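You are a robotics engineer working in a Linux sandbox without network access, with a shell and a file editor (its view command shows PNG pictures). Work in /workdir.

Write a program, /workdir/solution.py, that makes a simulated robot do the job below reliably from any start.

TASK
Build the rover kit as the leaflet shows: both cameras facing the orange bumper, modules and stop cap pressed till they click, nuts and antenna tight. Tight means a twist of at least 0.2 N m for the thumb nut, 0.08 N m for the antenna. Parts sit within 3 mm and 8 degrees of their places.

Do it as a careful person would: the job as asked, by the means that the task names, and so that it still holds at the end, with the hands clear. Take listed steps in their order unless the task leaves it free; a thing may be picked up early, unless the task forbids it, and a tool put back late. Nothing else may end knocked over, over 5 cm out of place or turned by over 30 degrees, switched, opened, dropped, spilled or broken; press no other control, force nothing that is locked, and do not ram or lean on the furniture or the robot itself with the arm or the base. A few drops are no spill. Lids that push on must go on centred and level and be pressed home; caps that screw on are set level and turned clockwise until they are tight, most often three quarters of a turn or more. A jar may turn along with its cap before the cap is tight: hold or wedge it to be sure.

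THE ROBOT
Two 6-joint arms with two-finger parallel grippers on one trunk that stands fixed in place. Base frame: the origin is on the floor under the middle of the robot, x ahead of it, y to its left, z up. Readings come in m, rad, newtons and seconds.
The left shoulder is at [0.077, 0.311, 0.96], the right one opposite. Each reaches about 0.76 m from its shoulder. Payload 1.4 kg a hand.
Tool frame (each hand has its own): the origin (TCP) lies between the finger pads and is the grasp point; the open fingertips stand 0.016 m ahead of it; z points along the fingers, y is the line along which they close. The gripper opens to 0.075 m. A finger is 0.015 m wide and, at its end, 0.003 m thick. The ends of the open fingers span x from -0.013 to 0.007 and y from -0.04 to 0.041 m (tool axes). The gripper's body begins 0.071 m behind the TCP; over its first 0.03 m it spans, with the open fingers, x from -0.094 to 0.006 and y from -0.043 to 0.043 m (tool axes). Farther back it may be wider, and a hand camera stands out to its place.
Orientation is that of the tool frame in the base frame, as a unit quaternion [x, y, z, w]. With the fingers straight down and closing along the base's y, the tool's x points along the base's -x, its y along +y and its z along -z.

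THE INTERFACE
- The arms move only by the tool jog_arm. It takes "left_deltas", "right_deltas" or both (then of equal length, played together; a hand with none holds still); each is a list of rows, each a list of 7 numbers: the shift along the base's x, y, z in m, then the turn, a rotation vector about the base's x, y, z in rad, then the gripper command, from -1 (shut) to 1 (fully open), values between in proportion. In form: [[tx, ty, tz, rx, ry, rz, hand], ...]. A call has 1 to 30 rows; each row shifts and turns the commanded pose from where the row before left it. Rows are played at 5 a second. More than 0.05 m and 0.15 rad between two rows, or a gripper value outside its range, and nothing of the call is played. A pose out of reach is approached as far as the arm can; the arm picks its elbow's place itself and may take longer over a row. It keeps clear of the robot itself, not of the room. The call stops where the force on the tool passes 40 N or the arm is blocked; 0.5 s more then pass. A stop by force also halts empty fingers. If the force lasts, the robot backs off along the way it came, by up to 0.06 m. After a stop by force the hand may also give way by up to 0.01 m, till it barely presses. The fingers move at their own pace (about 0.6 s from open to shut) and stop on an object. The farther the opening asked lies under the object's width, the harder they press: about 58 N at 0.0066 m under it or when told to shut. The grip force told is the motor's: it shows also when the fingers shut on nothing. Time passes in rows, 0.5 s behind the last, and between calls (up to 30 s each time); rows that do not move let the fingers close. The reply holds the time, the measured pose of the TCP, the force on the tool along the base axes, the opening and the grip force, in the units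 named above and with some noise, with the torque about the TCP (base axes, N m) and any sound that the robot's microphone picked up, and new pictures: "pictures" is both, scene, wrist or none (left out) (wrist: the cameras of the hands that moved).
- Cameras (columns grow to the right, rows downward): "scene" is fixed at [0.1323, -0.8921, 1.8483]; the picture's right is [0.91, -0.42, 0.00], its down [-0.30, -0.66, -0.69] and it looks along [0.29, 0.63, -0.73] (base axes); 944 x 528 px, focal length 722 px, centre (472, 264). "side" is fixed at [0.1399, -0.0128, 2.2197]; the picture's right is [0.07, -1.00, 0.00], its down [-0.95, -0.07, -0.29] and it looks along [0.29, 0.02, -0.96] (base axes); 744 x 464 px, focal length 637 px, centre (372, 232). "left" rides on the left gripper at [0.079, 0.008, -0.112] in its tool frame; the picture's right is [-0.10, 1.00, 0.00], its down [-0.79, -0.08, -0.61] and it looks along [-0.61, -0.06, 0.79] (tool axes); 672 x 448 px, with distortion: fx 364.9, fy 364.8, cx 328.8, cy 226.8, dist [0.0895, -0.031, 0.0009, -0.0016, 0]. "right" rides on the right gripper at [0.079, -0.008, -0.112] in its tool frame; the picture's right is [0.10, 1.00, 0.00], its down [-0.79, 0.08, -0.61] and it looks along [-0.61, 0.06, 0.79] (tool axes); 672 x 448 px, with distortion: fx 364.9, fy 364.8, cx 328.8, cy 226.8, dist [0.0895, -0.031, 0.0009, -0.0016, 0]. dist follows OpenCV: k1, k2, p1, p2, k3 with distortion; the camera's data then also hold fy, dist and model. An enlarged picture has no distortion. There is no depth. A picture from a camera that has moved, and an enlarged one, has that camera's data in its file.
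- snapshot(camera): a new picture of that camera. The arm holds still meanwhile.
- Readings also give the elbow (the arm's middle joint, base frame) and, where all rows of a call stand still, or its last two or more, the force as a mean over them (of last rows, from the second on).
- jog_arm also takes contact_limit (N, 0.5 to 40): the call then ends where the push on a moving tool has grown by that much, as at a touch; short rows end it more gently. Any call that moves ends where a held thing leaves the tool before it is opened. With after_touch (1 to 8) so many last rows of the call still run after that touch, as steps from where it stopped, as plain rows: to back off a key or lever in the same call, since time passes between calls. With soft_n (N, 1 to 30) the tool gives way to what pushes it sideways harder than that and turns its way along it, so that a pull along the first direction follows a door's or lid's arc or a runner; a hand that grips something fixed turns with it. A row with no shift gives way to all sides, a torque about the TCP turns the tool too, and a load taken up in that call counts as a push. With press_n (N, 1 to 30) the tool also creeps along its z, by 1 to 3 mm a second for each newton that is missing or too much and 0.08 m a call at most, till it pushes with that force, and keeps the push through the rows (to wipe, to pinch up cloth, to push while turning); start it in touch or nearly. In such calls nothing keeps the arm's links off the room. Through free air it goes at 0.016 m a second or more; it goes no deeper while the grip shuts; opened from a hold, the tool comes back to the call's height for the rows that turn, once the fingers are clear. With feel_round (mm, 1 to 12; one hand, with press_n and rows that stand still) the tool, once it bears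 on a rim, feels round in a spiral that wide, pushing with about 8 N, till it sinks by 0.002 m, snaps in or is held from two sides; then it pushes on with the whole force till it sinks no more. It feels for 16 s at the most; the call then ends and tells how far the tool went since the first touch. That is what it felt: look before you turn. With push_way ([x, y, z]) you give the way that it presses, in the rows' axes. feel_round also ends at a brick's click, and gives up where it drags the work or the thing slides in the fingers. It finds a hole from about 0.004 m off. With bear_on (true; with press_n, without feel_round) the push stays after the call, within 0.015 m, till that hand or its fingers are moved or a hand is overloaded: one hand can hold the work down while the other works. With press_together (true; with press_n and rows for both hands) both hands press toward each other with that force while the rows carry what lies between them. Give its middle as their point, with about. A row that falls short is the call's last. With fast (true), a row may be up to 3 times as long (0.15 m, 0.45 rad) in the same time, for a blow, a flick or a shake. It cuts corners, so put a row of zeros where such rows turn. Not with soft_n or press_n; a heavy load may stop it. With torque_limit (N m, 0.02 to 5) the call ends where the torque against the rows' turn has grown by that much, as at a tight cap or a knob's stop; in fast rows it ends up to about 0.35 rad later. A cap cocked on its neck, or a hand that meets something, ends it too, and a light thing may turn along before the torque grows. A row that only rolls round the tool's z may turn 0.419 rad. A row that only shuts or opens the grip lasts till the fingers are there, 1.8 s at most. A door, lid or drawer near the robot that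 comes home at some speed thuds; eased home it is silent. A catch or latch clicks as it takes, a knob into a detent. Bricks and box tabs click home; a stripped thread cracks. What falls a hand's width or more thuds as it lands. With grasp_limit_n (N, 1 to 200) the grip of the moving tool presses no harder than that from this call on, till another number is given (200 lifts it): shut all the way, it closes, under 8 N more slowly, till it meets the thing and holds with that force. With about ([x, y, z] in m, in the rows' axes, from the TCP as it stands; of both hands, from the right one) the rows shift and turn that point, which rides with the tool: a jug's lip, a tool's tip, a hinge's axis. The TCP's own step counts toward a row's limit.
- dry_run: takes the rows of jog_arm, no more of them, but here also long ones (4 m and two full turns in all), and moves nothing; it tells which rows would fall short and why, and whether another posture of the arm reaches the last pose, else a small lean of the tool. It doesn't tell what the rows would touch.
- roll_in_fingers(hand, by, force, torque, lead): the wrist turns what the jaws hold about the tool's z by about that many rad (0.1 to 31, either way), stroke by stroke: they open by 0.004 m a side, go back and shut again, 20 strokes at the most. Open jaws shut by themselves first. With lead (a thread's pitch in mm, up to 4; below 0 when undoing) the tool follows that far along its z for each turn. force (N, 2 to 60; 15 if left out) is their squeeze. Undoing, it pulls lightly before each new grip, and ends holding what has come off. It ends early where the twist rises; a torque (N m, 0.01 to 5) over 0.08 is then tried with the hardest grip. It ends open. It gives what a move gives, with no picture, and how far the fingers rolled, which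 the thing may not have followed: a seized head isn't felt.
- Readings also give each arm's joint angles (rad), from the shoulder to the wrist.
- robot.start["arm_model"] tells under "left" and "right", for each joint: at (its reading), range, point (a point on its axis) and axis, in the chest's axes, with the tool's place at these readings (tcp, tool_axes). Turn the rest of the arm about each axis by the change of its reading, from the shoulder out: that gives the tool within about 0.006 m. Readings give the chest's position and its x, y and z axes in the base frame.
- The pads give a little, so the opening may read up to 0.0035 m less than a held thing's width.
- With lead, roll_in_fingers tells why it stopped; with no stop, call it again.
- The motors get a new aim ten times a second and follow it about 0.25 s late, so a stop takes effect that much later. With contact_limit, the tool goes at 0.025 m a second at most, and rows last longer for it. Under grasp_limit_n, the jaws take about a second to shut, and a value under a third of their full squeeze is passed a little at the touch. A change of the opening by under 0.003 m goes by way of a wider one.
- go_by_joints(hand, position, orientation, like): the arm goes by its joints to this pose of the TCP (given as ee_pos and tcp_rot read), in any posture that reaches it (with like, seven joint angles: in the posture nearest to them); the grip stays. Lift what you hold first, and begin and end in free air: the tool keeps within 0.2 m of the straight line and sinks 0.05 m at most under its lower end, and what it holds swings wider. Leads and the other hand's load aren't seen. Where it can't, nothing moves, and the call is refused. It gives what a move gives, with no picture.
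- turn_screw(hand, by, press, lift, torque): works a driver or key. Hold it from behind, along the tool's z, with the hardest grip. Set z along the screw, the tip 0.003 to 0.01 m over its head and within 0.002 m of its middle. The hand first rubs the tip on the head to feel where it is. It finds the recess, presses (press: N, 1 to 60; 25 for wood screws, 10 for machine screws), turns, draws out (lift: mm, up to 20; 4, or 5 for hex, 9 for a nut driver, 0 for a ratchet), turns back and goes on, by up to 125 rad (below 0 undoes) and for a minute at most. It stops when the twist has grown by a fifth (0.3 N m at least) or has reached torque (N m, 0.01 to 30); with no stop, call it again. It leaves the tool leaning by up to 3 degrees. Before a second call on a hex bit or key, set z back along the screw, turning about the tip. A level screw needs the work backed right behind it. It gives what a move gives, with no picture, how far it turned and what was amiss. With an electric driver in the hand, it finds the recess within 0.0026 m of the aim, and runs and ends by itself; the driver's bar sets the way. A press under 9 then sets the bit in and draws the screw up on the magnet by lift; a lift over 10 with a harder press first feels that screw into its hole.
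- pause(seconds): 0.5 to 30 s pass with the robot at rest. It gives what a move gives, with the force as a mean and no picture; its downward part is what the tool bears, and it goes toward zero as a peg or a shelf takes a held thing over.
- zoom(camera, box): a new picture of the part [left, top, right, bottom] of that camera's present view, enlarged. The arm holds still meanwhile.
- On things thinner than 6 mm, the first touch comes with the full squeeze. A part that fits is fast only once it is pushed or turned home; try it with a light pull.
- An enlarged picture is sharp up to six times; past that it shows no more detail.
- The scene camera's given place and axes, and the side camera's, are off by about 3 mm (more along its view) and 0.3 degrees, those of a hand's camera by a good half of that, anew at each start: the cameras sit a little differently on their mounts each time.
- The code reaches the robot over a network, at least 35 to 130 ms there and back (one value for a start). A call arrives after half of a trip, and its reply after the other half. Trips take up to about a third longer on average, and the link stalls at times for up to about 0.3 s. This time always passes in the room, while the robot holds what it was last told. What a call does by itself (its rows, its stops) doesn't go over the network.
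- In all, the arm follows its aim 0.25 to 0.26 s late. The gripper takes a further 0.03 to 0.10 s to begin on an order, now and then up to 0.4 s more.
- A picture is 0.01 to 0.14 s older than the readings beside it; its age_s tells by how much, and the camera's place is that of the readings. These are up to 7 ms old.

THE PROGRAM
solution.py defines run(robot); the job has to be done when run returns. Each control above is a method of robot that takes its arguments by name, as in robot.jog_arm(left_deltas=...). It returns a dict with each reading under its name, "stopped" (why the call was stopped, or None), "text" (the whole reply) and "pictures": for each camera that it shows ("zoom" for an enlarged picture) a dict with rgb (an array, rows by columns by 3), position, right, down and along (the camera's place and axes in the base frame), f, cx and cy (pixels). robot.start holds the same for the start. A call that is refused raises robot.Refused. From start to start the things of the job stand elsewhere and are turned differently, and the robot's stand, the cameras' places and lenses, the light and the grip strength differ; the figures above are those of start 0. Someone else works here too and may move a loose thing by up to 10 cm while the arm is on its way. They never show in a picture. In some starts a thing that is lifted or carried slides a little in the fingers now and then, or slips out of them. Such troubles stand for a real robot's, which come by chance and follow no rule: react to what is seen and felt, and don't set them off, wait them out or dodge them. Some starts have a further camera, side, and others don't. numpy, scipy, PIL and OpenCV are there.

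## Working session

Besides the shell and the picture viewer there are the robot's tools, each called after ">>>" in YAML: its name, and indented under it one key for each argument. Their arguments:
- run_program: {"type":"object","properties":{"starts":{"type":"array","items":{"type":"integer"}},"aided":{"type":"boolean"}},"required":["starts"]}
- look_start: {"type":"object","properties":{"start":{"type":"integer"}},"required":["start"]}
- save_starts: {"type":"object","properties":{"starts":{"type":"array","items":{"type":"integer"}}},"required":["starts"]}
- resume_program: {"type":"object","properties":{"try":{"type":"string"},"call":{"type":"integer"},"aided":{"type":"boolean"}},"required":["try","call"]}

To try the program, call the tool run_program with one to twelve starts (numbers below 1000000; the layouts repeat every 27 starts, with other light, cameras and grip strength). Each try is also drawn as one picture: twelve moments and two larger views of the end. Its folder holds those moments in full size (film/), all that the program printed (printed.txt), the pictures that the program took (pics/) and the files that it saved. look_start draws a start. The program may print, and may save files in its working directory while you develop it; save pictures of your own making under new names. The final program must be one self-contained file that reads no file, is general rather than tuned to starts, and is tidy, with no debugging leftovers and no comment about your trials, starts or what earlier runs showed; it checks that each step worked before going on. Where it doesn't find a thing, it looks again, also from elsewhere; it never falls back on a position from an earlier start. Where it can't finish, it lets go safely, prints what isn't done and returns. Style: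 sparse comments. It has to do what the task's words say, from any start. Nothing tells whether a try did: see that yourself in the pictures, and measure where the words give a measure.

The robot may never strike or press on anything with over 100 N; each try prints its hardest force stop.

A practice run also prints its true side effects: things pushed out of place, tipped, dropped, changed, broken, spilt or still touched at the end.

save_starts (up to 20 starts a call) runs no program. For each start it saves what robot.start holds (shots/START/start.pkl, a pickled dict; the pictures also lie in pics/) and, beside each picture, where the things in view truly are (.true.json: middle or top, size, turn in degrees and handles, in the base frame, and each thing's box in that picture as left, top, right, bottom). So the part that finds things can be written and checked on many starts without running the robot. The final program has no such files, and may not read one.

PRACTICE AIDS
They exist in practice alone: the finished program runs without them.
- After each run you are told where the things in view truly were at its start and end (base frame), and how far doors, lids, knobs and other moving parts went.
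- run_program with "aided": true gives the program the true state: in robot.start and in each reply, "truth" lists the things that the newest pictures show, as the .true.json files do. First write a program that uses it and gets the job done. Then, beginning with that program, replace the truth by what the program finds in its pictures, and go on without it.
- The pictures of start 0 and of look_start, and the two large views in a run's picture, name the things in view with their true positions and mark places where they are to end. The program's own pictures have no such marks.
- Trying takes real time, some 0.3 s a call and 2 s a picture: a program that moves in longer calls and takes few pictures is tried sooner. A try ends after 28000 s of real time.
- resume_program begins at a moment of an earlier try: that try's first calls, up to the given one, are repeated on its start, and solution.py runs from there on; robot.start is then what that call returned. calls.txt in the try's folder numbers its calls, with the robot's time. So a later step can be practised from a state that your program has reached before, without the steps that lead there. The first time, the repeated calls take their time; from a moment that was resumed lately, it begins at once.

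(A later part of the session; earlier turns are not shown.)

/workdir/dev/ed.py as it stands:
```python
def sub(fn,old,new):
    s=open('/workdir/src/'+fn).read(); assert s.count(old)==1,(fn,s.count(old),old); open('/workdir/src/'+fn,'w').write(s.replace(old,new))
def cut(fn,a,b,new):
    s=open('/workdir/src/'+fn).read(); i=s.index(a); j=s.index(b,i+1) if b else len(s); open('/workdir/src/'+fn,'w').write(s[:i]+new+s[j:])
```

```bash
cd /workdir; ls; ls dev | head -80; wc -l src/*.py; cat dev/p1.py
```

```text
__pycache__
dev
pics
runs
shots
solution.py
src
start0
an3.py
an5.py
an6.py
an7.py
an8.py
base0.py
batch.py
bundle.py
ck.py
ck.sh
dv.py
e1.py
e10.py
e11.py
e12.py
e13.py
e14.py
e15.py
e2.py
e3.py
e4.py
e5.py
e6.py
e7.py
e8.py
e9.py
ed.py
kin0.py
kin1.py
mk.sh
mock.py
mockall.sh
mont.py
p1.py
res.py
src_012
src_ctx5
stop.py
t1.py
t10.py
t11.py
t12.py
t13.py
t14.py
t15.py
t16.py
t17.py
t18.py
t19.py
t2.py
t20.py
t21.py
t22.py
t23.py
t24.py
t3.py
t30.py
t31.py
t4.py
t5.py
t6.py
t7.py
t8.py
t9.py
tail.py
w.py
w0.py
w3.py
w7.py
worlds.json
worlds.py
ws.py
  359 src/a_geom.py
   81 src/b_models.py
  306 src/c_vision.py
  201 src/d_arm.py
  193 src/e_rig.py
  166 src/f_grips.py
  173 src/g_find.py
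  299 src/h_work.py
  116 src/i_job.py
 1894 total
exec(open('/workdir/dev/ed.py').read())
sub('d_arm.py','''    def orders(self, path, push=None):
        """Poses to command along a path, ahead of it by friction, by play and by what loads (force, torque) bend."""''','''    def orders(self, path, push=None, paced=True):
        """Poses to command along a path, ahead of it by friction, by play and by what loads (force, torque) bend."""''')
sub('d_arm.py','''            self.aimed, last = q - (play, 0, 0, 0, 0, 0), q
            orders.append(displaced(forward(self.aimed + self.lead * FRICTION + jacobian(q).T @ load / STIFFNESS)[0], -self.offset))
''','''            self.aimed = q - (play, 0, 0, 0, 0, 0)
            ahead = self.aimed + self.lead * FRICTION + jacobian(q).T @ load / STIFFNESS
            # An outstretched arm sways if its elbow has to hurry.
            n = 1 + int(paced * abs(q - last)[2] / np.interp(min(q[2], last[2]), (-0.85, -0.2), (0.055, 0.25)))
            orders += [displaced(forward(ahead + (last - q) * i / n)[0], -self.offset) for i in range(n)][::-1]
            last = q
''')
sub('d_arm.py','''self.offset + 0.45 * miss,''','''self.offset + np.interp(self.q[2], (-1.05, -0.75), (0.15, 0.45)) * miss,''')
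sub('e_rig.py','''        self.clicked = False

''','''        self.clicked, self.resting = False, True

''')
sub('e_rig.py','''        camera = self.cameras[name]
        pic =''','''        camera = self.cameras[name]
        if not self.resting:
            self.call('pause', seconds=0.5)
        pic =''')
cut('e_rig.py','    def call(self','    def follow(self','''    def call(self, name, **arguments):
        self.reply = self.listen(getattr(self.robot, name)(**arguments))
        self.resting = name == 'pause'
        for hand in self.hands:
            hand.note(self.reply)
            if self.reply['stopped'] and f'{hand.side}_deltas' in arguments:
                hand.stopped()
        for hand in self.hands:
            if hand.held and hand.grip == 0 and hand.width < min(0.4 * hand.span, 0.004):
                part, hand.held = hand.held, None
                self.belief.attach(part, None)
                raise Lost(f'the {part.name} slipped out')
        return not self.reply['stopped']

    def play(self, orders, **options):
        """Sends orders ({hand: list}); gives False if the robot stopped on the way."""
        for first in range(0, max(map(len, orders.values())), 22):
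            rows = {hand: hand.rows(o[first:first + 22] or [hand.order]) for hand, o in orders.items()}
            n = max(map(len, rows.values()))
            for r in rows.values():
                r += [[0.0] * 6 + r[-1][6:]] * (n - len(r))
            for i in range(0, n, 30):
                if not self.call('jog_arm', **{f'{h.side}_deltas': r[i:i + 30] for h, r in rows.items()}, **options):
                    stop = self.reply
                    if any(hand.held for hand in rows):
                        self.call('pause', seconds=0.6)
                    self.reply = stop
                    return False
        return True

''')
```

```bash
cd /workdir; cat src/a_geom.py src/d_arm.py
```

```text
"""Builds the rover kit: edge models are fitted to the pictures, and parts are set by sight and by feel."""
import re
from contextlib import suppress
from functools import cached_property, lru_cache

import cv2
import numpy as np
from scipy.sparse.csgraph import dijkstra
from scipy.spatial import ConvexHull
from scipy.spatial.distance import cdist
from scipy.spatial.transform import Rotation

MM = 0.001
DEG = np.pi / 180
UP = np.array([0.0, 0.0, 1.0])
BENCH = 0.74


# ---------------------------------------------------------------- poses

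def turn(v):
    x, y, z = v
    a = np.sqrt(x * x + y * y + z * z)
    K = np.array([[0, -z, y], [z, 0, -x], [-y, x, 0]])
    if a < 1e-9:
        return np.eye(3) + K
    return np.eye(3) + np.sin(a) / a * K + (1 - np.cos(a)) / a ** 2 * K @ K


def rotvec(R):
    return Rotation.from_matrix(R).as_rotvec()


def pose(p=(0, 0, 0), R=None):
    T = np.eye(4)
    T[:3, 3] = p
    if R is not None:
        T[:3, :3] = R
    return T


def flat(x, y, z, yaw=0.0):
    return pose((x, y, z), turn((0, 0, yaw)))


def inv(T):
    return pose(-T[:3, :3].T @ T[:3, 3], T[:3, :3].T)


def twist(d):
    return pose(d[:3], turn(d[3:]))


def untwist(T):
    return np.r_[T[:3, 3], rotvec(T[:3, :3])]


def apply(T, P):
    return np.asarray(P) @ T[:3, :3].T + T[:3, 3]


def shifted(T, d):
    return pose(T[:3, 3] + d, T[:3, :3])


def swung(T, centre, v):
    """T turned by the rotation vector v about a point."""
    return pose(centre, turn(v)) @ pose(-np.asarray(centre)) @ T


def between(A, B, s):
    return pose(A[:3, 3] + s * (B[:3, 3] - A[:3, 3]), turn(s * rotvec(B[:3, :3] @ A[:3, :3].T)) @ A[:3, :3])


def yaw_of(T):
    return np.arctan2(T[1, 0] - T[0, 1], T[0, 0] + T[1, 1])


def lean_of(T):
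    return np.arccos(np.clip(T[2, 2], -1, 1))


def wrap(a, period=2 * np.pi):
    return (a + period / 2) % period - period / 2


def unit(v):
    return v / np.maximum(np.linalg.norm(v, axis=-1, keepdims=True), 1e-12)


def spread(side, up, lean, yaw):
    """Standard deviations of a pose, from mm and degrees."""
    return np.array([side * MM, side * MM, up * MM, lean * DEG, lean * DEG, yaw * DEG])


def adjoint(T):
    A = np.zeros((6, 6))
    A[:3, :3] = A[3:, 3:] = T[:3, :3]
    A[:3, 3:] = np.cross(T[:3, 3], T[:3, :3].T).T
    return A


class Frame:
    def __init__(self, local=None, parent=None):
        self.local = np.eye(4) if local is None else local
        self.parent = parent
        self.gain = np.eye(6)

    @property
    def T(self):
        return self.local if self.parent is None else self.parent.T @ self.local

    def chain(self):
        return [self] + (self.parent.chain() if self.parent else [])

    def put(self, T):
        self.local = T if self.parent is None else inv(self.parent.T) @ T

    def nudge(self, d):
        self.local = self.local @ twist(d)


class Body(Frame):
    def __init__(self, name, model, local=None, parent=None):
        super().__init__(local, parent)
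        self.name, self.model = name, model


class Belief:
    """One joint Gaussian over the errors of all frames: cameras, arms and parts."""

    def __init__(self):
        self.frames, self.P = [], np.zeros((0, 0))

    def at(self, frame):
        if frame not in self.frames:
            self.frames.append(frame)
            self.P = np.pad(self.P, (0, 6))
        i = 6 * self.frames.index(frame)
        return slice(i, i + 6)

    def loosen(self, frame, sigma, keep=1.0, axes=None):
        s = self.at(frame)
        self.P[s] *= keep
        self.P[:, s] *= keep
        self.widen([frame], np.diag(sigma) if axes is None else adjoint(inv(frame.T) @ axes) * sigma)

    def widen(self, frames, A):
        """Adds independent errors; each column tells how one of them moves the frames."""
        s = np.r_[tuple(self.at(f) for f in frames)]
        self.P[np.ix_(s, s)] += A @ A.T

    def relative(self, frame, other):
        """Maps the errors of all frames to that of one frame as seen from another."""
        A, back = np.zeros((6, len(self.P))), inv(frame.T)
        for sign, end in ((1, frame), (-1, other)):
            for f in end.chain() if end else []:
                if f in self.frames:
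                    A[:, self.at(f)] += sign * adjoint(back @ f.T) @ f.gain
        return A

    def doubt(self, frame, other):
        A = self.relative(frame, other)
        return np.sqrt(np.maximum(np.diag(A @ self.P @ A.T), 0))

    def attach(self, frame, parent):
        s, A, T = self.at(frame), self.relative(frame, parent), frame.T
        self.P[s] = A @ self.P
        self.P[:, s] = self.P @ A.T
        frame.parent = parent
        frame.put(T)

    def nudge(self, step):
        for frame, d in zip(self.frames, step.reshape(-1, 6)):
            frame.nudge(d)

    def know(self, frame, local, sigma):
        """Takes in that the frame has this place on its parent, within sigma along its own axes."""
        s = self.at(frame)
        K = self.P[:, s] @ np.linalg.inv(self.P[s, s] + np.diag(sigma ** 2))
        self.nudge(K @ untwist(inv(frame.local) @ local))
        self.P = self.P - K @ self.P[s]
        self.P = (self.P + self.P.T) / 2

    def save(self):
        return self.P.copy(), [(f, dict(vars(f))) for f in self.frames]

    def restore(self, saved):
        self.P, self.frames = saved[0].copy(), [f for f, _ in saved[1]]
        for f, state in saved[1]:
            vars(f).update(state)


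# ---------------------------------------------------------------- models (given in mm)

class Solid:
    def __init__(self, corners, colour):
        self.corners = np.asarray(corners, float) * MM
        hull = ConvexHull(self.corners)
        self.planes = hull.equations[np.unique(hull.equations.round(6), axis=0, return_index=True)[1]]
        self.rims = [np.delete(face, k) for i, face in enumerate(hull.simplices) for k, j in enumerate(hull.neighbors[i])
                     if i < j and hull.equations[i, :3] @ hull.equations[j, :3] < 0.9999]
        self.middle = (self.corners.min(0) + self.corners.max(0)) / 2
        self.radius = np.linalg.norm(self.corners - self.middle, axis=1).max()
        self.tone = np.full(3, np.nan) if colour is None else tone_of(np.array(colour, np.float32))


def tone_of(rgb):
    return np.log(rgb.astype(np.float32) + 14)


class Model:
    """Convex solids that hide things, with the edges that a camera may see."""

    def __init__(self):
        self.solids, self.cones = [], []
        self.points, self.ways = np.zeros((0, 3)), np.zeros((0, 3))

    def hull(self, corners, colour):
        self.solids.append(Solid(corners, colour))
        self.corners = np.vstack([s.corners for s in self.solids])
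        self.middle = (self.corners.min(0) + self.corners.max(0)) / 2
        self.radius = np.linalg.norm(self.corners - self.middle, axis=1).max()
        return self

    @cached_property
    def skin(self):
        """Points along the edges of the solids."""
        lines = [s.corners[pair] for s in self.solids for pair in s.rims]
        points = np.vstack([np.linspace(a, b, int(np.linalg.norm(b - a) / (3.5 * MM)) + 2) for a, b in lines])
        return points[np.unique(np.round(points / (2.5 * MM)), axis=0, return_index=True)[1]]

    def distance(self, points, most):
        points = points[np.all((points > self.corners.min(0) - most) & (points < self.corners.max(0) + most), 1)]
        for s in self.solids if len(points) else []:
            near = points[((points - s.middle) ** 2).sum(1) < (s.radius + max(most, 0)) ** 2]
            if len(near):
                most = min(most, (near @ s.planes[:, :3].T + s.planes[:, 3]).max(1).min())
        return most

    def edge(self, points, ways):
        self.points = np.vstack([self.points, points * MM])
        self.ways = np.vstack([self.ways, unit(ways)])

    def line(self, a, b):
        a, b = np.array(a, float), np.array(b, float)
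        n = max(1, int(np.linalg.norm(b - a) / 2 - 0.3))
        self.edge(a + (np.arange(n)[:, None] + 1) / (n + 1) * (b - a), np.tile(b - a, (n, 1)))

    def loop(self, corners):
        for a, b in zip(corners, corners[1:] + corners[:1]):
            self.line(a, b)

    def arc(self, x, y, z, r, start=0, end=360):
        n = max(16, int(r * (end - start) * DEG / 2))
        a = (start + (np.arange(n) + 0.5) / n * (end - start)) * DEG
        c, s = np.cos(a), np.sin(a)
        self.edge(np.c_[x + r * c, y + r * s, z + 0 * a], np.c_[-s, c, 0 * a])

    def lens(self, x, y, z, r):
        a = np.linspace(0, 2 * np.pi, max(16, int(np.pi * r)), endpoint=False)
        self.edge(np.c_[x + r * np.cos(a), y + 0 * a, z + r * np.sin(a)], np.c_[-np.sin(a), 0 * a, np.cos(a)])

    def prism(self, outline, low, high, colour, edges='lhs'):
        for mark, z in (('l', low), ('h', high)):
            if mark in edges:
                self.loop([(x, y, z) for x, y in outline])
        if 's' in edges:
            for x, y in outline:
                self.line((x, y, low), (x, y, high))
        return self.hull([(x, y, z) for x, y in outline for z in (low, high)], colour)

    def box(self, x, y, long, wide, low, high, colour, edges='lhs'):
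        return self.prism(oblong(x, y, long, wide), low, high, colour, edges)

    def tray(self, x, y, long, wide, wall, low, high, colour):
        for s in (-1, 1):
            self.box(x + s * (long - wall) / 2, y, wall, wide, low, high, colour, '')
            self.box(x, y + s * (wide - wall) / 2, long, wall, low, high, colour, '')
        for less in (0, 2 * wall):
            for z in (low, high):
                self.loop([(a, b, z) for a, b in oblong(x, y, long - less, wide - less)])
        for a, b in oblong(x, y, long, wide):
            self.line((a, b, low), (a, b, high))
        return self

    def drum(self, x, y, r, low, high, colour, edges='lhs', top=None):
        top = r if top is None else top
        a = np.arange(0, 2 * np.pi, np.pi / (24 if r > 40 else 10))
        for mark, z, radius in (('l', low, r), ('h', high, top)):
            if mark in edges:
                self.arc(x, y, z, radius)
        if 's' in edges:
            self.cones.append(np.array([x, y, r, top, low, high]) * MM)
        return self.hull(np.vstack([np.c_[x + k * np.cos(a), y + k * np.sin(a), z + 0 * a]
                                    for k, z in ((r, low), (top, high))]), colour)

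    def outline(self, eye):
        """Edge points and directions, with the silhouettes of round solids as seen from eye."""
        points, ways = [self.points], [self.ways]
        for x, y, r, top, low, high in self.cones:
            n = max(1, int((high - low) / (2 * MM) - 0.3))
            s = (np.arange(n) + 1) / (n + 1)
            at_eye = r + (top - r) * (eye[2] - low) / (high - low)
            c = at_eye / max(np.hypot(eye[0] - x, eye[1] - y), 1e-9)
            if abs(c) < 1:
                for side in (-1, 1):
                    a = np.arctan2(eye[1] - y, eye[0] - x) + side * np.arccos(c)
                    A = np.array([x + r * np.cos(a), y + r * np.sin(a), low])
                    B = np.array([x + top * np.cos(a), y + top * np.sin(a), high])
                    points.append(A + s[:, None] * (B - A))
                    ways.append(np.tile(unit(B - A), (n, 1)))
        return np.vstack(points), np.vstack(ways)


def oblong(x, y, long, wide):
    return [(x + a * long / 2, y + b * wide / 2) for a, b in ((-1, -1), (1, -1), (1, 1), (-1, 1))]


def cast(bodies, eye, rays, inset=0.0):
    """Distance to the first solid along each ray, its tone and its number (-1: none)."""
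    depth = np.full(len(rays), np.inf)
    tone = np.full((len(rays), 3), np.nan)
    which = np.full(len(rays), -1)
    for b, body in enumerate(bodies):
        T = body.T
        o, local = (eye - T[:3, 3]) @ T[:3, :3], rays @ T[:3, :3]
        m = body.model.middle - o
        if not np.any(m @ m - (local @ m) ** 2 < body.model.radius ** 2):
            continue
        for s, solid in enumerate(body.model.solids):
            m = solid.middle - o
            k = np.flatnonzero(m @ m - (local @ m) ** 2 < solid.radius ** 2)
            if not len(k):
                continue
            rate = local[k] @ solid.planes[:, :3].T
            rate[np.abs(rate) < 1e-12] = 1e-12
            t = -(solid.planes[:, :3] @ o + solid.planes[:, 3] + inset) / rate
            enter, leave = np.where(rate < 0, t, -np.inf).max(1), np.where(rate > 0, t, np.inf).min(1)
            hit = (enter < leave) & (enter > 0) & (enter < depth[k])
            k = k[hit]
            depth[k], tone[k], which[k] = enter[hit], solid.tone, 100 * b + s
    return depth, tone, which


def clearance(movers, others, most=0.02):
    """The least distance between two sets of bodies, up to most."""
    others = [(b.model, b.T) for b in others]
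    for body in movers:
        a, back = body.model, inv(body.T)
        for b, T in others:
            T = back @ T
            if np.linalg.norm(apply(T, b.middle) - a.middle) < a.radius + b.radius + most:
                most = b.distance(apply(inv(T), a.skin), most)
                if b.radius < 0.25:
                    most = a.distance(apply(T, b.skin), most)
    return most


# ---------------------------------------------------------------- the arms

# With all joints at zero the upper arm stands upright and the fingers point ahead.
JOINT_STEPS = np.array([[0, 0, 0], [0.02, 0, 0], [0, 0, 0.264], [0.245, 0, 0.06], [0.0739, 0, 0], [0, 0, 0]])
JOINT_AXES = np.array([[0, 0, 1], [0, 1, 0], [0, 1, 0], [0, 1, 0], [0, 0, 1], [1, 0, 0]], float)
AHEAD = np.array([[0, 0, 1], [0, 1, 0], [-1, 0, 0]], float)
WRIST = np.array([-0.044, 0, -0.1664])
LOWEST = np.array([-1.6, -1.535, -1.25, -1.535, -1.535, -2.059])
HIGHEST = np.array([1.6, 2.059, 1.483, 1.535, 1.535, 2.059])
STIFFNESS = np.array([80, 80, 80, 10, 10, 10.0])
FRICTION = np.array([2.0, 7.2, 4.5, 4.4, 3.2, 3.0]) * 1e-3
FLEX = np.array([0, 1.0, 0.5, 4.5, 8.5, 0]) * 1e-3
OFFSETS = np.array([8, 8, 10, 32, 28, 65]) * 1e-3
USUAL = np.array([0, 0.75, -0.3, 1.12, 0, 0])
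PLAY = 2.1e-3
OPEN = 0.075
MOST_OFF = spread(8, 12, 1.5, 1.5)
LIMBS = (Model().box(0, 0, 80, 90, -40, 305, FINGER, ''),
         Model().hull([(x, y, z + h) for x, z in ((-40, 20), (275, 60)) for y in (-35, 35) for h in (-35, 35)], FINGER),
         Model().box(38, 0, 135, 70, -30, 75, FINGER, ''))


def aim(heading, tilt, roll=0.0):
    """Tool orientation: fingers tilted from straight down toward a heading, then rolled."""
    return turn((0, 0, heading)) @ turn((0, np.pi / 2 - tilt, 0)) @ AHEAD @ turn((0, 0, roll))


def links(q):
    """The frame of each link at its joint, from the arm's root."""
    T, frames = np.eye(4), []
    for step, axis, angle in zip(JOINT_STEPS, JOINT_AXES, q):
        T = T @ pose(step, turn(axis * angle))
        frames.append(T)
    return np.array(frames)


def forward(q):
    """The tool's pose, and each joint's point and axis."""
    frames = links(q)
    return frames[-1] @ pose(-AHEAD @ WRIST, AHEAD), frames[:, :3, 3], np.einsum('nij,nj->ni', frames[:, :3, :3], JOINT_AXES)


def jacobian(q):
    T, points, axes = forward(q)
    return np.vstack([np.cross(axes, T[:3, 3] - points).T, axes.T])


def inverse(T):
    """Joint angles with the elbow up; it is straight for a pose out of reach."""
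    w = apply(T, WRIST)
    heading = np.arctan2(w[1], w[0])
    R = turn((0, 0, -heading)) @ T[:3, :3] @ AHEAD.T
    pitch, side = np.arctan2(-R[2, 0], R[0, 0]), np.arcsin(np.clip(R[1, 0], -1, 1))
    pitch += 2 * np.pi * (pitch < -np.pi / 2)
    r, z = np.hypot(w[0], w[1]) - 0.02 - 0.0739 * np.cos(pitch), w[2] + 0.0739 * np.sin(pitch)
    upper, fore = 0.264, np.hypot(0.245, 0.06)
    c = (r * r + z * z - upper ** 2 - fore ** 2) / (2 * upper * fore)
    bend = np.arccos(np.clip(c, -1, 1))
    shoulder = np.arctan2(r, z) - np.arctan2(fore * np.sin(bend), upper + fore * np.cos(bend))
    elbow = bend - np.arctan2(0.245, 0.06)
    return np.array([heading, shoulder, elbow, pitch - shoulder - elbow, side, np.arctan2(-R[1, 2], R[1, 1])])


def sag(q):
    T, points, axes = forward(q)
    return FLEX * (np.cross(apply(T, (-0.035, 0, -0.1)) - points, -7.85 * UP) * axes).sum(1)


def gap(A, B):
    """The shift and the rotation vector, in base axes, that lead from one pose to another."""
    return np.r_[B[:3, 3] - A[:3, 3], rotvec(B[:3, :3] @ A[:3, :3].T)]


def displaced(T, d):
    return pose(T[:3, 3] + d[:3], turn(d[3:]) @ T[:3, :3])


def steps(A, B, step, angle=0.12):
    d = gap(A, B)
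    n = int(max(1, np.ceil(np.linalg.norm(d[:3]) / step), np.ceil(np.linalg.norm(d[3:]) / angle)))
    return [between(A, B, (i + 1) / n) for i in range(n)]


class Flange(Frame):
    """The tool's place by the joints; its errors are the joints' offsets."""

    def __init__(self, root):
        super().__init__(parent=root)
        self.offsets = np.zeros(6)

    def bend(self, angles):
        self.angles = angles
        self.local = forward(angles + self.offsets)[0]
        self.gain = adjoint(pose(R=self.local[:3, :3].T)) @ jacobian(angles + self.offsets)

    def nudge(self, d):
        self.offsets = self.offsets + d
        self.bend(self.angles)


class Hand:
    def __init__(self, side, start, belief):
        self.side, self.belief, self.sign = side, belief, 1 if side == 'left' else -1
        self.origin = pose(np.array(start['chest position']) + (0.06, 0.3 * self.sign, 0))
        self.root = Frame(self.origin.copy())
        self.flange = Flange(self.root)
        self.tool = Body('gripper', None, parent=self.flange)
        self.q, self.play, self.held, self.span = None, 0.0, None, 0.0
        self.note(start)
        self.mount = inv(self.origin @ forward(self.q)[0]) @ camera_pose(start['pictures'][side])
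        self.camera = Frame(self.mount.copy(), self.tool)
        self.grip = OPEN
        self.stopped()
        self.mistrust(1)
        belief.loosen(self.camera, spread(1.5, 1.5, 0.18, 0.18))
        belief.loosen(self.tool, spread(0.4, 0.4, 0.12, 0.12))

    @property
    def T(self):
        return self.tool.T

    def mistrust(self, scale):
        """Allows for offsets in the joints. They turn the tool, but hardly shift it in the usual posture."""
        A = np.diag(OFFSETS * (1, 1, 1, scale, scale, scale ** 0.5))
        self.belief.widen([self.root, self.flange], np.vstack([-jacobian(USUAL)[:3] @ A, np.zeros((3, 6)), A]))
        self.belief.loosen(self.root, spread(2.5 * scale, 2 * scale, 0.5, 0.2), axes=self.origin @ pose(forward(USUAL)[0][:3, 3]))

    def note(self, reply):
        """Takes in the readings; the pose refines the coarser joint angles."""
        def read(name):
            return np.array(reply[f'{self.side}_{name}'])

        q = read('joint angles')[[0, 1, 3, 4, 5, 6]] - (0, 0, np.pi / 2, 0, np.pi / 2, 0)
        q *= (-self.sign, 1, 1, 1, self.sign, -self.sign)
        weight = np.array([5, 5, 5, 0.4, 0.4, 0.4])
        J = weight[:, None] * jacobian(q)
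        d = gap(self.origin @ forward(q)[0], pose(read('ee_pos'), Rotation.from_quat(read('tcp_rot')).as_matrix()))
        self.moved(q + np.linalg.solve(J.T @ J + np.eye(6), J.T @ (weight * d)))
        self.width = float(read('grip_width'))
        self.tool.model = gripper_model(round(self.width, 3))

    def moved(self, q):
        if self.q is not None:
            self.play = np.clip(self.play - (q - self.q)[0], -PLAY, PLAY)
            way = np.abs(q - self.q).max()
            if way > 0.003:
                keep = np.exp(-way / 0.6)
                self.tool.local = twist(keep * untwist(self.tool.local))
                self.belief.loosen(self.tool, np.sqrt(1 - keep ** 2) * spread(0.5, 0.5, 0.12, 0.12), keep)
                self.belief.loosen(self.tool, np.r_[np.zeros(5), 0.3 * PLAY], axes=self.origin)
        self.q = q
        self.flange.bend(q + sag(q) + (self.play, 0, 0, 0, 0, 0))

    def joints(self, T):
        """The joint angles that truly put the tool there, and the room left to their limits."""
        true = inverse(inv(self.root.T) @ T @ inv(self.tool.local))
        q = true - self.flange.offsets
        q = q - sag(q)
        return q, min((q - LOWEST).min(), (HIGHEST - q).min(), true[2] - LOWEST[2]) - 0.02

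    def shape(self, T=None, width=None):
        """The arm and what it holds as solids: as it stands, or with the tool at T."""
        q = self.q if T is None else self.joints(T)[0]
        T = self.T if T is None else T
        bodies = [Body('gripper', gripper_model(round(self.width if width is None else width, 3)), T)]
        bodies += [Body('limb', m, self.origin @ frame) for m, frame in zip(LIMBS, links(q)[1:])]
        return bodies + ([Body(self.held.name, self.held.model, T @ self.held.local)] if self.held else [])

    def orders(self, path, push=None):
        """Poses to command along a path, ahead of it by friction, by play and by what loads (force, torque) bend."""
        last, play, orders = self.q + (self.play, 0, 0, 0, 0, 0), self.play, []
        for T, load in zip(path, np.broadcast_to(0.0 if push is None else push, (len(path), 6))):
            q = self.joints(T)[0]
            if self.held:
                weight = 9.81 * MASS[self.held.name] * UP
                load = load + np.r_[weight, np.cross(apply(T @ self.held.local, self.held.model.middle) - T[:3, 3], weight)]
            self.lead = np.clip(self.lead + (q - last) / 0.001, -1, 1)
            play = np.clip(play - (q - last)[0] * PLAY / 0.001, -PLAY, PLAY)
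            self.aimed, last = q - (play, 0, 0, 0, 0, 0), q
            orders.append(displaced(forward(self.aimed + self.lead * FRICTION + jacobian(q).T @ load / STIFFNESS)[0], -self.offset))
        return orders

    def rows(self, orders):
        """Rows for a list of poses to command; a number among them sets the grip."""
        rows = []
        for order in orders:
            if np.isscalar(order):
                self.grip, order = order, self.order
            d = gap(self.order, order)
            n = int(max(1, np.ceil(np.linalg.norm(d[:3]) / 0.0495), np.ceil(np.linalg.norm(d[3:]) / 0.148)))
            rows += [[*map(float, d / n), float(np.clip(2 * self.grip / OPEN - 1, -1, 1))]] * n
            self.order = order
        return rows

    def learn(self):
        """After a move through free air: how far the tool comes to rest off its orders."""
        miss = gap(forward(self.aimed)[0], forward(self.q)[0])
        self.offset = np.clip(self.offset + 0.45 * miss, -MOST_OFF, MOST_OFF)

    def stopped(self):
        self.order, self.offset, self.lead = forward(self.q)[0], np.zeros(6), np.zeros(6)
```

```bash
cd /workdir; cat src/e_rig.py src/f_grips.py
```

```text
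# ---------------------------------------------------------------- looking and moving

class Failed(Exception):
    pass


class NoWay(Failed):
    """The arm has no clear way to its goal."""


class Lost(Failed):
    """The part is not where it was thought to be."""


TABLE = Body('bench', Model().box(700, 0, 630, 2400, 680, 740, None, ''))
SURROUNDINGS = Body('surroundings', Model().box(620, -740, 470, 600, 740, 785, None, '').box(960, 0, 260, 2400, 740, 1050, None, '')
                    .box(620, 800, 470, 480, 740, 800, None, ''))


class Rig:
    def __init__(self, robot):
        self.robot, self.belief, self.parts = robot, Belief(), []
        start = robot.start
        self.hands = [Hand(side, start, self.belief) for side in ('left', 'right')]
        self.left, self.right = self.hands
        self.cameras = {h.side: Camera(h.side, start['pictures'][h.side], h.camera) for h in self.hands}
        for name in ('scene', 'side'):
            if name in start['pictures']:
                frame = Frame(camera_pose(start['pictures'][name]))
                self.belief.loosen(frame, spread(3, 5, 0.3, 0.3))
                self.cameras[name] = Camera(name, start['pictures'][name], frame)
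        self.clicked = False

    def other(self, hand):
        return self.right if hand is self.left else self.left

    def named(self, name, index=0):
        return [b for b in self.parts if b.name == name][index]

    def holder(self, part):
        return next((h for h in self.hands if h.held is part), None)

    def scene(self):
        return self.parts + [b for h in self.hands for b in [h.tool] + h.shape()[1:4]]

    def obstacles(self, hand, ignore=()):
        return [b for b in self.parts + [TABLE, SURROUNDINGS] if b is not hand.held and b not in ignore]

    def picture(self, name, point, size):
        camera = self.cameras[name]
        pic = self.listen(self.robot.zoom(camera=name, box=camera.box(point, size)))['pictures']['zoom']
        for hand in self.hands:
            if hand.side == name:
                hand.moved(inverse(inv(hand.origin) @ camera_pose(pic) @ inv(hand.mount)))
        if camera.gain is None:
            camera.gain = View(pic, camera.frame).balance()
        return View(pic, camera.frame, 1.0 if camera.gain is None else camera.gain)

    def listen(self, reply):
        for line in reply['text'].splitlines():
            for sound in re.findall('snap|click|pop', line) if line.startswith('heard') else []:
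                self.clicked = sound != 'pop'
        return reply

    def call(self, name, **arguments):
        self.reply = self.listen(getattr(self.robot, name)(**arguments))
        for hand in self.hands:
            hand.note(self.reply)
        return self.reply

    def play(self, orders, **options):
        """Sends orders ({hand: list}); gives False if the robot stopped on the way."""
        rows = {hand: hand.rows(o) for hand, o in orders.items()}
        n = max(map(len, rows.values()))
        for r in rows.values():
            r += [[0.0] * 6 + r[-1][6:]] * (n - len(r))
        done = all(not self.call('jog_arm', **{f'{h.side}_deltas': r[i:i + 30] for h, r in rows.items()}, **options)['stopped']
                   for i in range(0, n, 30))
        if not done:
            for hand in rows:
                hand.stopped()
            if any(hand.held for hand in rows):
                self.call('pause', seconds=0.6)
        for hand in self.hands:
            if hand.held and hand.grip == 0 and hand.width < min(0.4 * hand.span, 0.004):
                part, hand.held = hand.held, None
                self.belief.attach(part, None)
                raise Lost(f'the {part.name} slipped out')
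        return done

    def follow(self, hand, path, push=None, **options):
        done = self.play({hand: hand.orders(path, push)}, **options)
        if done and push is None:
            hand.learn()
        return done

    def move(self, hand, goal, step=0.02):
        return self.follow(hand, steps(hand.T, goal, step))

    def settle(self, hand, goal, within=0.6 * MM, tries=4):
        for _ in range(tries):
            d = gap(hand.T, goal)
            if np.linalg.norm(d[:3] * (1, 1, 0.5)) < within and np.linalg.norm(d[3:]) < 12 * within:
                break
            self.move(hand, goal)

    def grip(self, hand, width, force=200):
        hand.grip = width
        return self.play({hand: [hand.order]}, grasp_limit_n=force)

    def room(self, hand, T, width=None, ignore=(), most=0.02):
        shape = hand.shape(T, width)
        return clearance(shape[:1] + shape[2:], self.obstacles(hand, ignore), most)

    def apart(self, hand, T):
        return clearance(hand.shape(T), self.other(hand).shape(), 0.05)

    def route(self, hand, goal, width, margin):
        """Waypoints from where the hand stands to a pose, clear of everything; None if there is no way."""
        start, others = hand.T, self.other(hand).shape()
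        ends = [(T[:3, 3], self.room(hand, T, w), self.apart(hand, T)) for T, w in ((start, hand.width), (goal, width))]
        least = min(0.03, hand.joints(start)[1] - 0.005)

        def free(T):
            far = [np.linalg.norm(T[:3, 3] - end[0]) for end in ends]
            room, apart = (min(k * margin, *(end[k] + 0.2 * max(0, d - 0.02) for end, d in zip(ends, far))) - MM for k in (1, 2))
            wide = max(width, hand.width) if min(far) > 0.05 else hand.width if far[0] < far[1] else width
            return (hand.joints(T)[1] > least and self.room(hand, T, wide, most=room) >= room
                    and clearance(hand.shape(T), others, apart) >= apart)

        def clear(A, B):
            path = steps(A, B, 0.012, 0.08)
            return all(free(T) for k in (0, 4, 2, 6, 1, 5, 3, 7) for T in path[::-1][k::8])

        nodes = []
        for T in (start, goal):
            back = -turn(heading_of(T) * UP)[:, 0]
            nodes += [shifted(T, up * UP + away * back) for up in (0, 0.025, 0.05, 0.09, 0.14, 0.2) for away in (0, 0.04, 0.09, 0.16) if up or away]
        for heading in np.radians([-30, -5, 20]) * hand.sign:
            for far, high in ((0.33, 0.0), (0.45, 0.05), (0.5, 0.12)):
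                nodes.append(pose(apply(hand.origin, (far * np.cos(heading), far * np.sin(heading), high)), aim(heading, 2 * far - 0.1)))
        nodes = [start, goal] + [T for T in nodes if hand.joints(T)[1] > 0.1]
        places, ways = np.array([T[:3, 3] for T in nodes]), np.array([T[:3, :3].ravel() for T in nodes])
        cost = cdist(places, places) + 0.05 * cdist(ways, ways) + 0.03
        good = {0, 1}
        for _ in range(400):
            before = dijkstra(cost, indices=1, return_predecessors=True)[1]
            if before[0] < 0:
                return None
            chain = [0]
            while chain[-1] != 1:
                chain.append(before[chain[-1]])
            for item in chain + list(zip(chain, chain[1:])):
                if item not in good:
                    if not (clear(nodes[item[0]], nodes[item[1]]) if isinstance(item, tuple) else free(nodes[item])):
                        cost[item] = cost.T[item] = np.inf
                        break
                    good.add(item)
            else:
                return [nodes[i] for i in chain]

    def travel(self, hand, goal, width=None):
        width = hand.width if width is None else width
        for margin in (0.018, 0.010, 0.005) if self.apart(hand, goal) > 0.012 else ():
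            route = self.route(hand, goal, width, margin)
            if route:
                break
        else:
            raise NoWay('no clear way for the arm')
        path = []
        for A, B in zip(route, route[1:]):
            n = len(steps(A, B, 1.8 * margin, 0.1)) + 1
            s = (np.arange(n) + 1) / n
            path += [between(A, B, k) for k in 0.55 * s + 0.45 * (1 - np.cos(np.pi * s)) / 2]
        orders = hand.orders(path)
        if abs(width - hand.width) > 0.002:
            old, half, new = ([(0.012 - self.room(hand, T, w, most=0.012)) ** 2 for T in path] for w in np.linspace(hand.width, width, 3))
            k = min(range(1, len(path) + 1), key=lambda k: sum(old[:k]) + sum(half[max(0, k - 2):k]) + sum(new[max(0, k - 2):]))
            orders.insert(k, width)
        if not self.play({hand: orders}):
            raise Failed('the arm was stopped')
        hand.learn()

    def viewpoint(self, hand, point, distance, heading, elevation):
        """The tool pose at which the hand's camera sees a point, just clear of the fingertips."""
        R = aim(heading, np.pi / 2 - elevation - 24 * DEG)
        sight = turn((0, 0, heading)) @ (np.cos(elevation), 0, -np.sin(elevation))
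        return pose(point - distance * sight - R @ hand.mount[:3, 3], R)

    def bearing(self, hand, point):
        return np.arctan2(point[1] - hand.origin[1, 3], point[0] - hand.origin[0, 3])


# ---------------------------------------------------------------- grips and seats

TIP = np.array([7, 0, 16]) * MM
TILTS = np.radians([44, 48, 40, 52, 36, 55, 32, 58, 28, 62, 24, 66])

# where the fingertips go on each part (x, y, z in mm), its width there, and the tool's heading on it
GRIPS = {
    'battery': [((0, 0, 13), 70, 90)],
    'driver': [((0, 0, 3), 50, 90)],
    'short spacer': [((0, 0, 18), 18, 90)],
    'long spacer': [((0, 0, 26), 18, 90)],
    'plywood deck': [((x, 4, 8), 3, 90) for x in (-40.5, 40.5)],
    'stereo camera': [((x, 0, 6), 24, h) for x in (0, -15, 15) for h in (0, 180)],
    'computer': [((x, 0, 14.5), 50, h) for x in (0, -15, 15) for h in (0, 180)],
    'top deck': [((0, -40, 7), 28, h) for h in (90, 70, 110, 50, 130)],
    'nut': [((0, 0, 3.5), 26, 90)],
    'lidar': [((0, 0, z), 54, 90) for z in (5, 11)],
    'stop cap': [((0, 0, 8), 30, 90)],
    'mast': [((0, 0, 48), 14, h) for h in (90, 0, 180)] + [((0, 0, 85), w, h) for w, h in ((40, 90), (22, 0), (22, 180))],
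    'antenna': [((0, 0, 12), 16, 90)],
}

# the part that carries it, its places there (mm), and how far above them it begins to go on
SEATS = {
    'driver': ('base', [(0, 30, 50)], 6.5),
    'battery': ('base', [(0, -35, 50)], 8.5),
    'short spacer': ('base', [(x, y, 50) for x, y in POSTS], 110),
    'plywood deck': ('base', [(0, 0, 86)], 74),
    'stereo camera': ('plywood deck', [(0, -63.8, 5)], 7),
    'computer': ('plywood deck', [(0, 20, 5)], 12),
    'long spacer': ('base', [(x, y, 91) for x, y in POSTS], 69),
    'top deck': ('base', [(0, 0, 141)], 19),
    'nut': ('base', [(x, y, 145.5) for x, y in POSTS], 14.5),
    'stop cap': ('top deck', [(0, 26, 6)], 6.3),
    'lidar': ('top deck', [(0, -40, 5)], 11),
    'antenna': ('top deck', [(46, 40, 5)], 11),
    'mast': ('top deck', [(-46, 40, 5)], 17.7),
}
CLICKS = ('driver', 'stereo camera', 'lidar', 'stop cap', 'mast')
# the squeeze (N) with which it is run down, and the twist (N m) that makes it tight
THREADS = {'nut': (20, 0.35), 'antenna': (18, 0.14)}


def hold_for(point, heading, tilt):
    """A part's pose in the tool's frame, with the fingertips just past a point of it."""
    R = aim(heading, tilt)
    return inv(pose((np.array(point) + 3 * np.array([np.cos(heading), np.sin(heading), 0])) * MM - R @ TIP, R))


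def heading_of(T):
    return np.arctan2(-T[0, 1], T[1, 1])


def opening(width):
    return min(OPEN, width + (14 if width > 5 * MM else 10) * MM)


class Planner(Rig):
    def ease(self, hand, T, width, part, enough=0.0):
        """Up to 1: how much room the joints, the fingertips and the rest of the arm have there."""
        ease = min(1.0, hand.joints(T)[1] / 0.35)
        others = self.obstacles(hand, [part])
        for tips, room in ((False, 9 * MM), (True, 2.4 * MM)):
            if ease > enough:
                ease = min(ease, clearance([Body('gripper', gripper_model(round(width, 3), tips), T)], others, room) / room)
        return ease

    def stance(self, hand, part, hold, T, rise, width, enough=0.0):
        """The easiest tool pose at which the held part stands at T, and can rise from there."""
        poses = [T @ inv(hold)]
        if part.name in ROUND:
            swing = self.bearing(hand, T[:3, 3]) - heading_of(poses[0])
            poses = [swung(poses[0], T[:3, 3], (swing + a * DEG) * UP) for a in (0, 12, -12, 24, -24, 36, -36, 50, -50, 65, -65)]
        best = enough, None
        for G in poses:
            ease = 1.0
            for z in (rise, 0, rise / 2):
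                ease = min(ease, self.ease(hand, shifted(G, z * UP), width, part, best[0])) if ease > best[0] else ease
            if ease > best[0] + 0.02 * (best[1] is not None):
                best = ease, G
            if best[0] > 0.97:
                break
        return best

    def plan(self, part, goal, rise, hands=None):
        """The best way to carry a part there: ease, hand, the tool's pose at the part, and the width gripped."""
        best = 0.1, None, None, None
        for tilt in TILTS:
            awkward = 0.6 * abs(tilt - TILTS[0])
            for hand in hands or self.hands:
                for point, width, heading in GRIPS[part.name]:
                    hold, wide, enough = hold_for(point, heading * DEG, tilt), opening(width * MM), best[0] + awkward + 0.02
                    if enough > 1 or clearance([Body('gripper', gripper_model(round(wide, 3)), inv(hold))], [Body('', part.model)]) < MM:
                        continue
                    there, G = self.stance(hand, part, hold, goal, rise, min(wide, (width + 3) * MM), enough)
                    if G is not None:
                        here, G = self.stance(hand, part, hold, part.T, 0.025, wide, enough)
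                    if G is not None:
                        best = min(here, there) - awkward, hand, G, width * MM
        return best

    def ease_from(self, part, T, goal, rise):
        home = part.local
        part.put(T)
        ease = self.plan(part, goal, rise)[0]
        part.local = home
        return ease

    def touch(self, hand, paths, part, width, others=()):
        """The easiest way to set the fingertips on a point that rides on a part through these poses."""
        best = 0.0, None
        for point, poses in paths:
            for tilt in np.radians([28, 36, 44, 52, 58, 64]):
                for swing in np.radians([0, -15, 15, -30, 30]):
                    R = aim(self.bearing(hand, point) + swing, tilt)
                    path = [T @ inv(poses[0]) @ pose(point - R @ TIP, R) for T in poses]
                    ease = min(0.75, clearance(hand.shape(path[0], 0.03), others, 0.03) / 0.03)
                    for T in path[::-max(1, len(path) // 3)] + path[:1]:
                        for z in (0.004, 0.03):
                            ease = min(ease, self.ease(hand, shifted(T, z * UP), width, part, best[0])) if ease > best[0] else ease
                    if ease > best[0] + 0.03:
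                        best = ease, path
        return best

    def arc(self, hand, part, T):
        """Tool poses of the widest clockwise stroke round an upright part at T."""
        point, width = GRIPS[part.name][0][:2]
        best = []
        for least in (0.55, 0.3):
            for tilt in np.radians([44, 50, 56, 62]):
                run = []
                for heading in self.bearing(hand, T[:3, 3]) + np.radians(np.arange(80, -81, -4)):
                    G = pose(T[:3, 3]) @ inv(hold_for(point, heading, tilt))
                    run = run + [G] if self.ease(hand, G, opening(width * MM), part, least) > least else []
                    best = max(best, run, key=len)
            if len(best) > 12:
                break
        return best[::2]

    def vantage(self, hand, part, poses):
        """A pose from which this hand sees a part well while the other takes it through these tool poses."""
        worker = self.other(hand)
        busy = [b for T in poses for b in worker.shape(T)]
        T = poses[-1] @ inv(worker.T) @ part.T if worker.held is part else part.T
        marks = apply(T, part.model.points[::max(1, len(part.model.points) // 60)])
        point = apply(T, (0, 0, 0.005))
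        screens = [b for b in self.parts if b is not part] + worker.shape(poses[-1])[:4]
        across = unit(point - (poses[-1] @ worker.mount)[:3, 3])
        options = [hand.T] + [self.viewpoint(hand, point, distance, self.bearing(hand, point) - hand.sign * swing * DEG, rise * DEG)
                              for distance in (0.3, 0.38, 0.46) for swing in (-15, 0, 15, 30, 45, 60) for rise in (14, 25, 38)]
        scored = []
        for V in options:
            eye = V @ hand.mount
            sight = apply(inv(eye), point)
            if hand.joints(V)[1] > 0.15 and np.abs(sight[:2]).max() < 0.35 * sight[2]:
                depth = cast(screens + hand.shape(V)[:1], eye[:3, 3], unit(marks - eye[:3, 3]))[0]
                seen = np.mean(depth > np.linalg.norm(marks - eye[:3, 3], axis=1) - MM)
                angle = np.linalg.norm(np.cross(across, unit(point - eye[:3, 3])))
                scored.append((seen * angle / sight[2] ** 0.3 * (1.15 if V is options[0] else 1), V))
        for _, V in sorted(scored, key=lambda s: -s[0]):
            if self.room(hand, V) > 0.018 and clearance(hand.shape(V), busy, 0.05) > 0.04:
                return V
        return self.rest(hand)

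    def rest(self, hand):
        return pose(hand.origin[:3, 3] + (0.3, 0.06 * hand.sign, 0.0), aim(0.2 * hand.sign, 30 * DEG))
```

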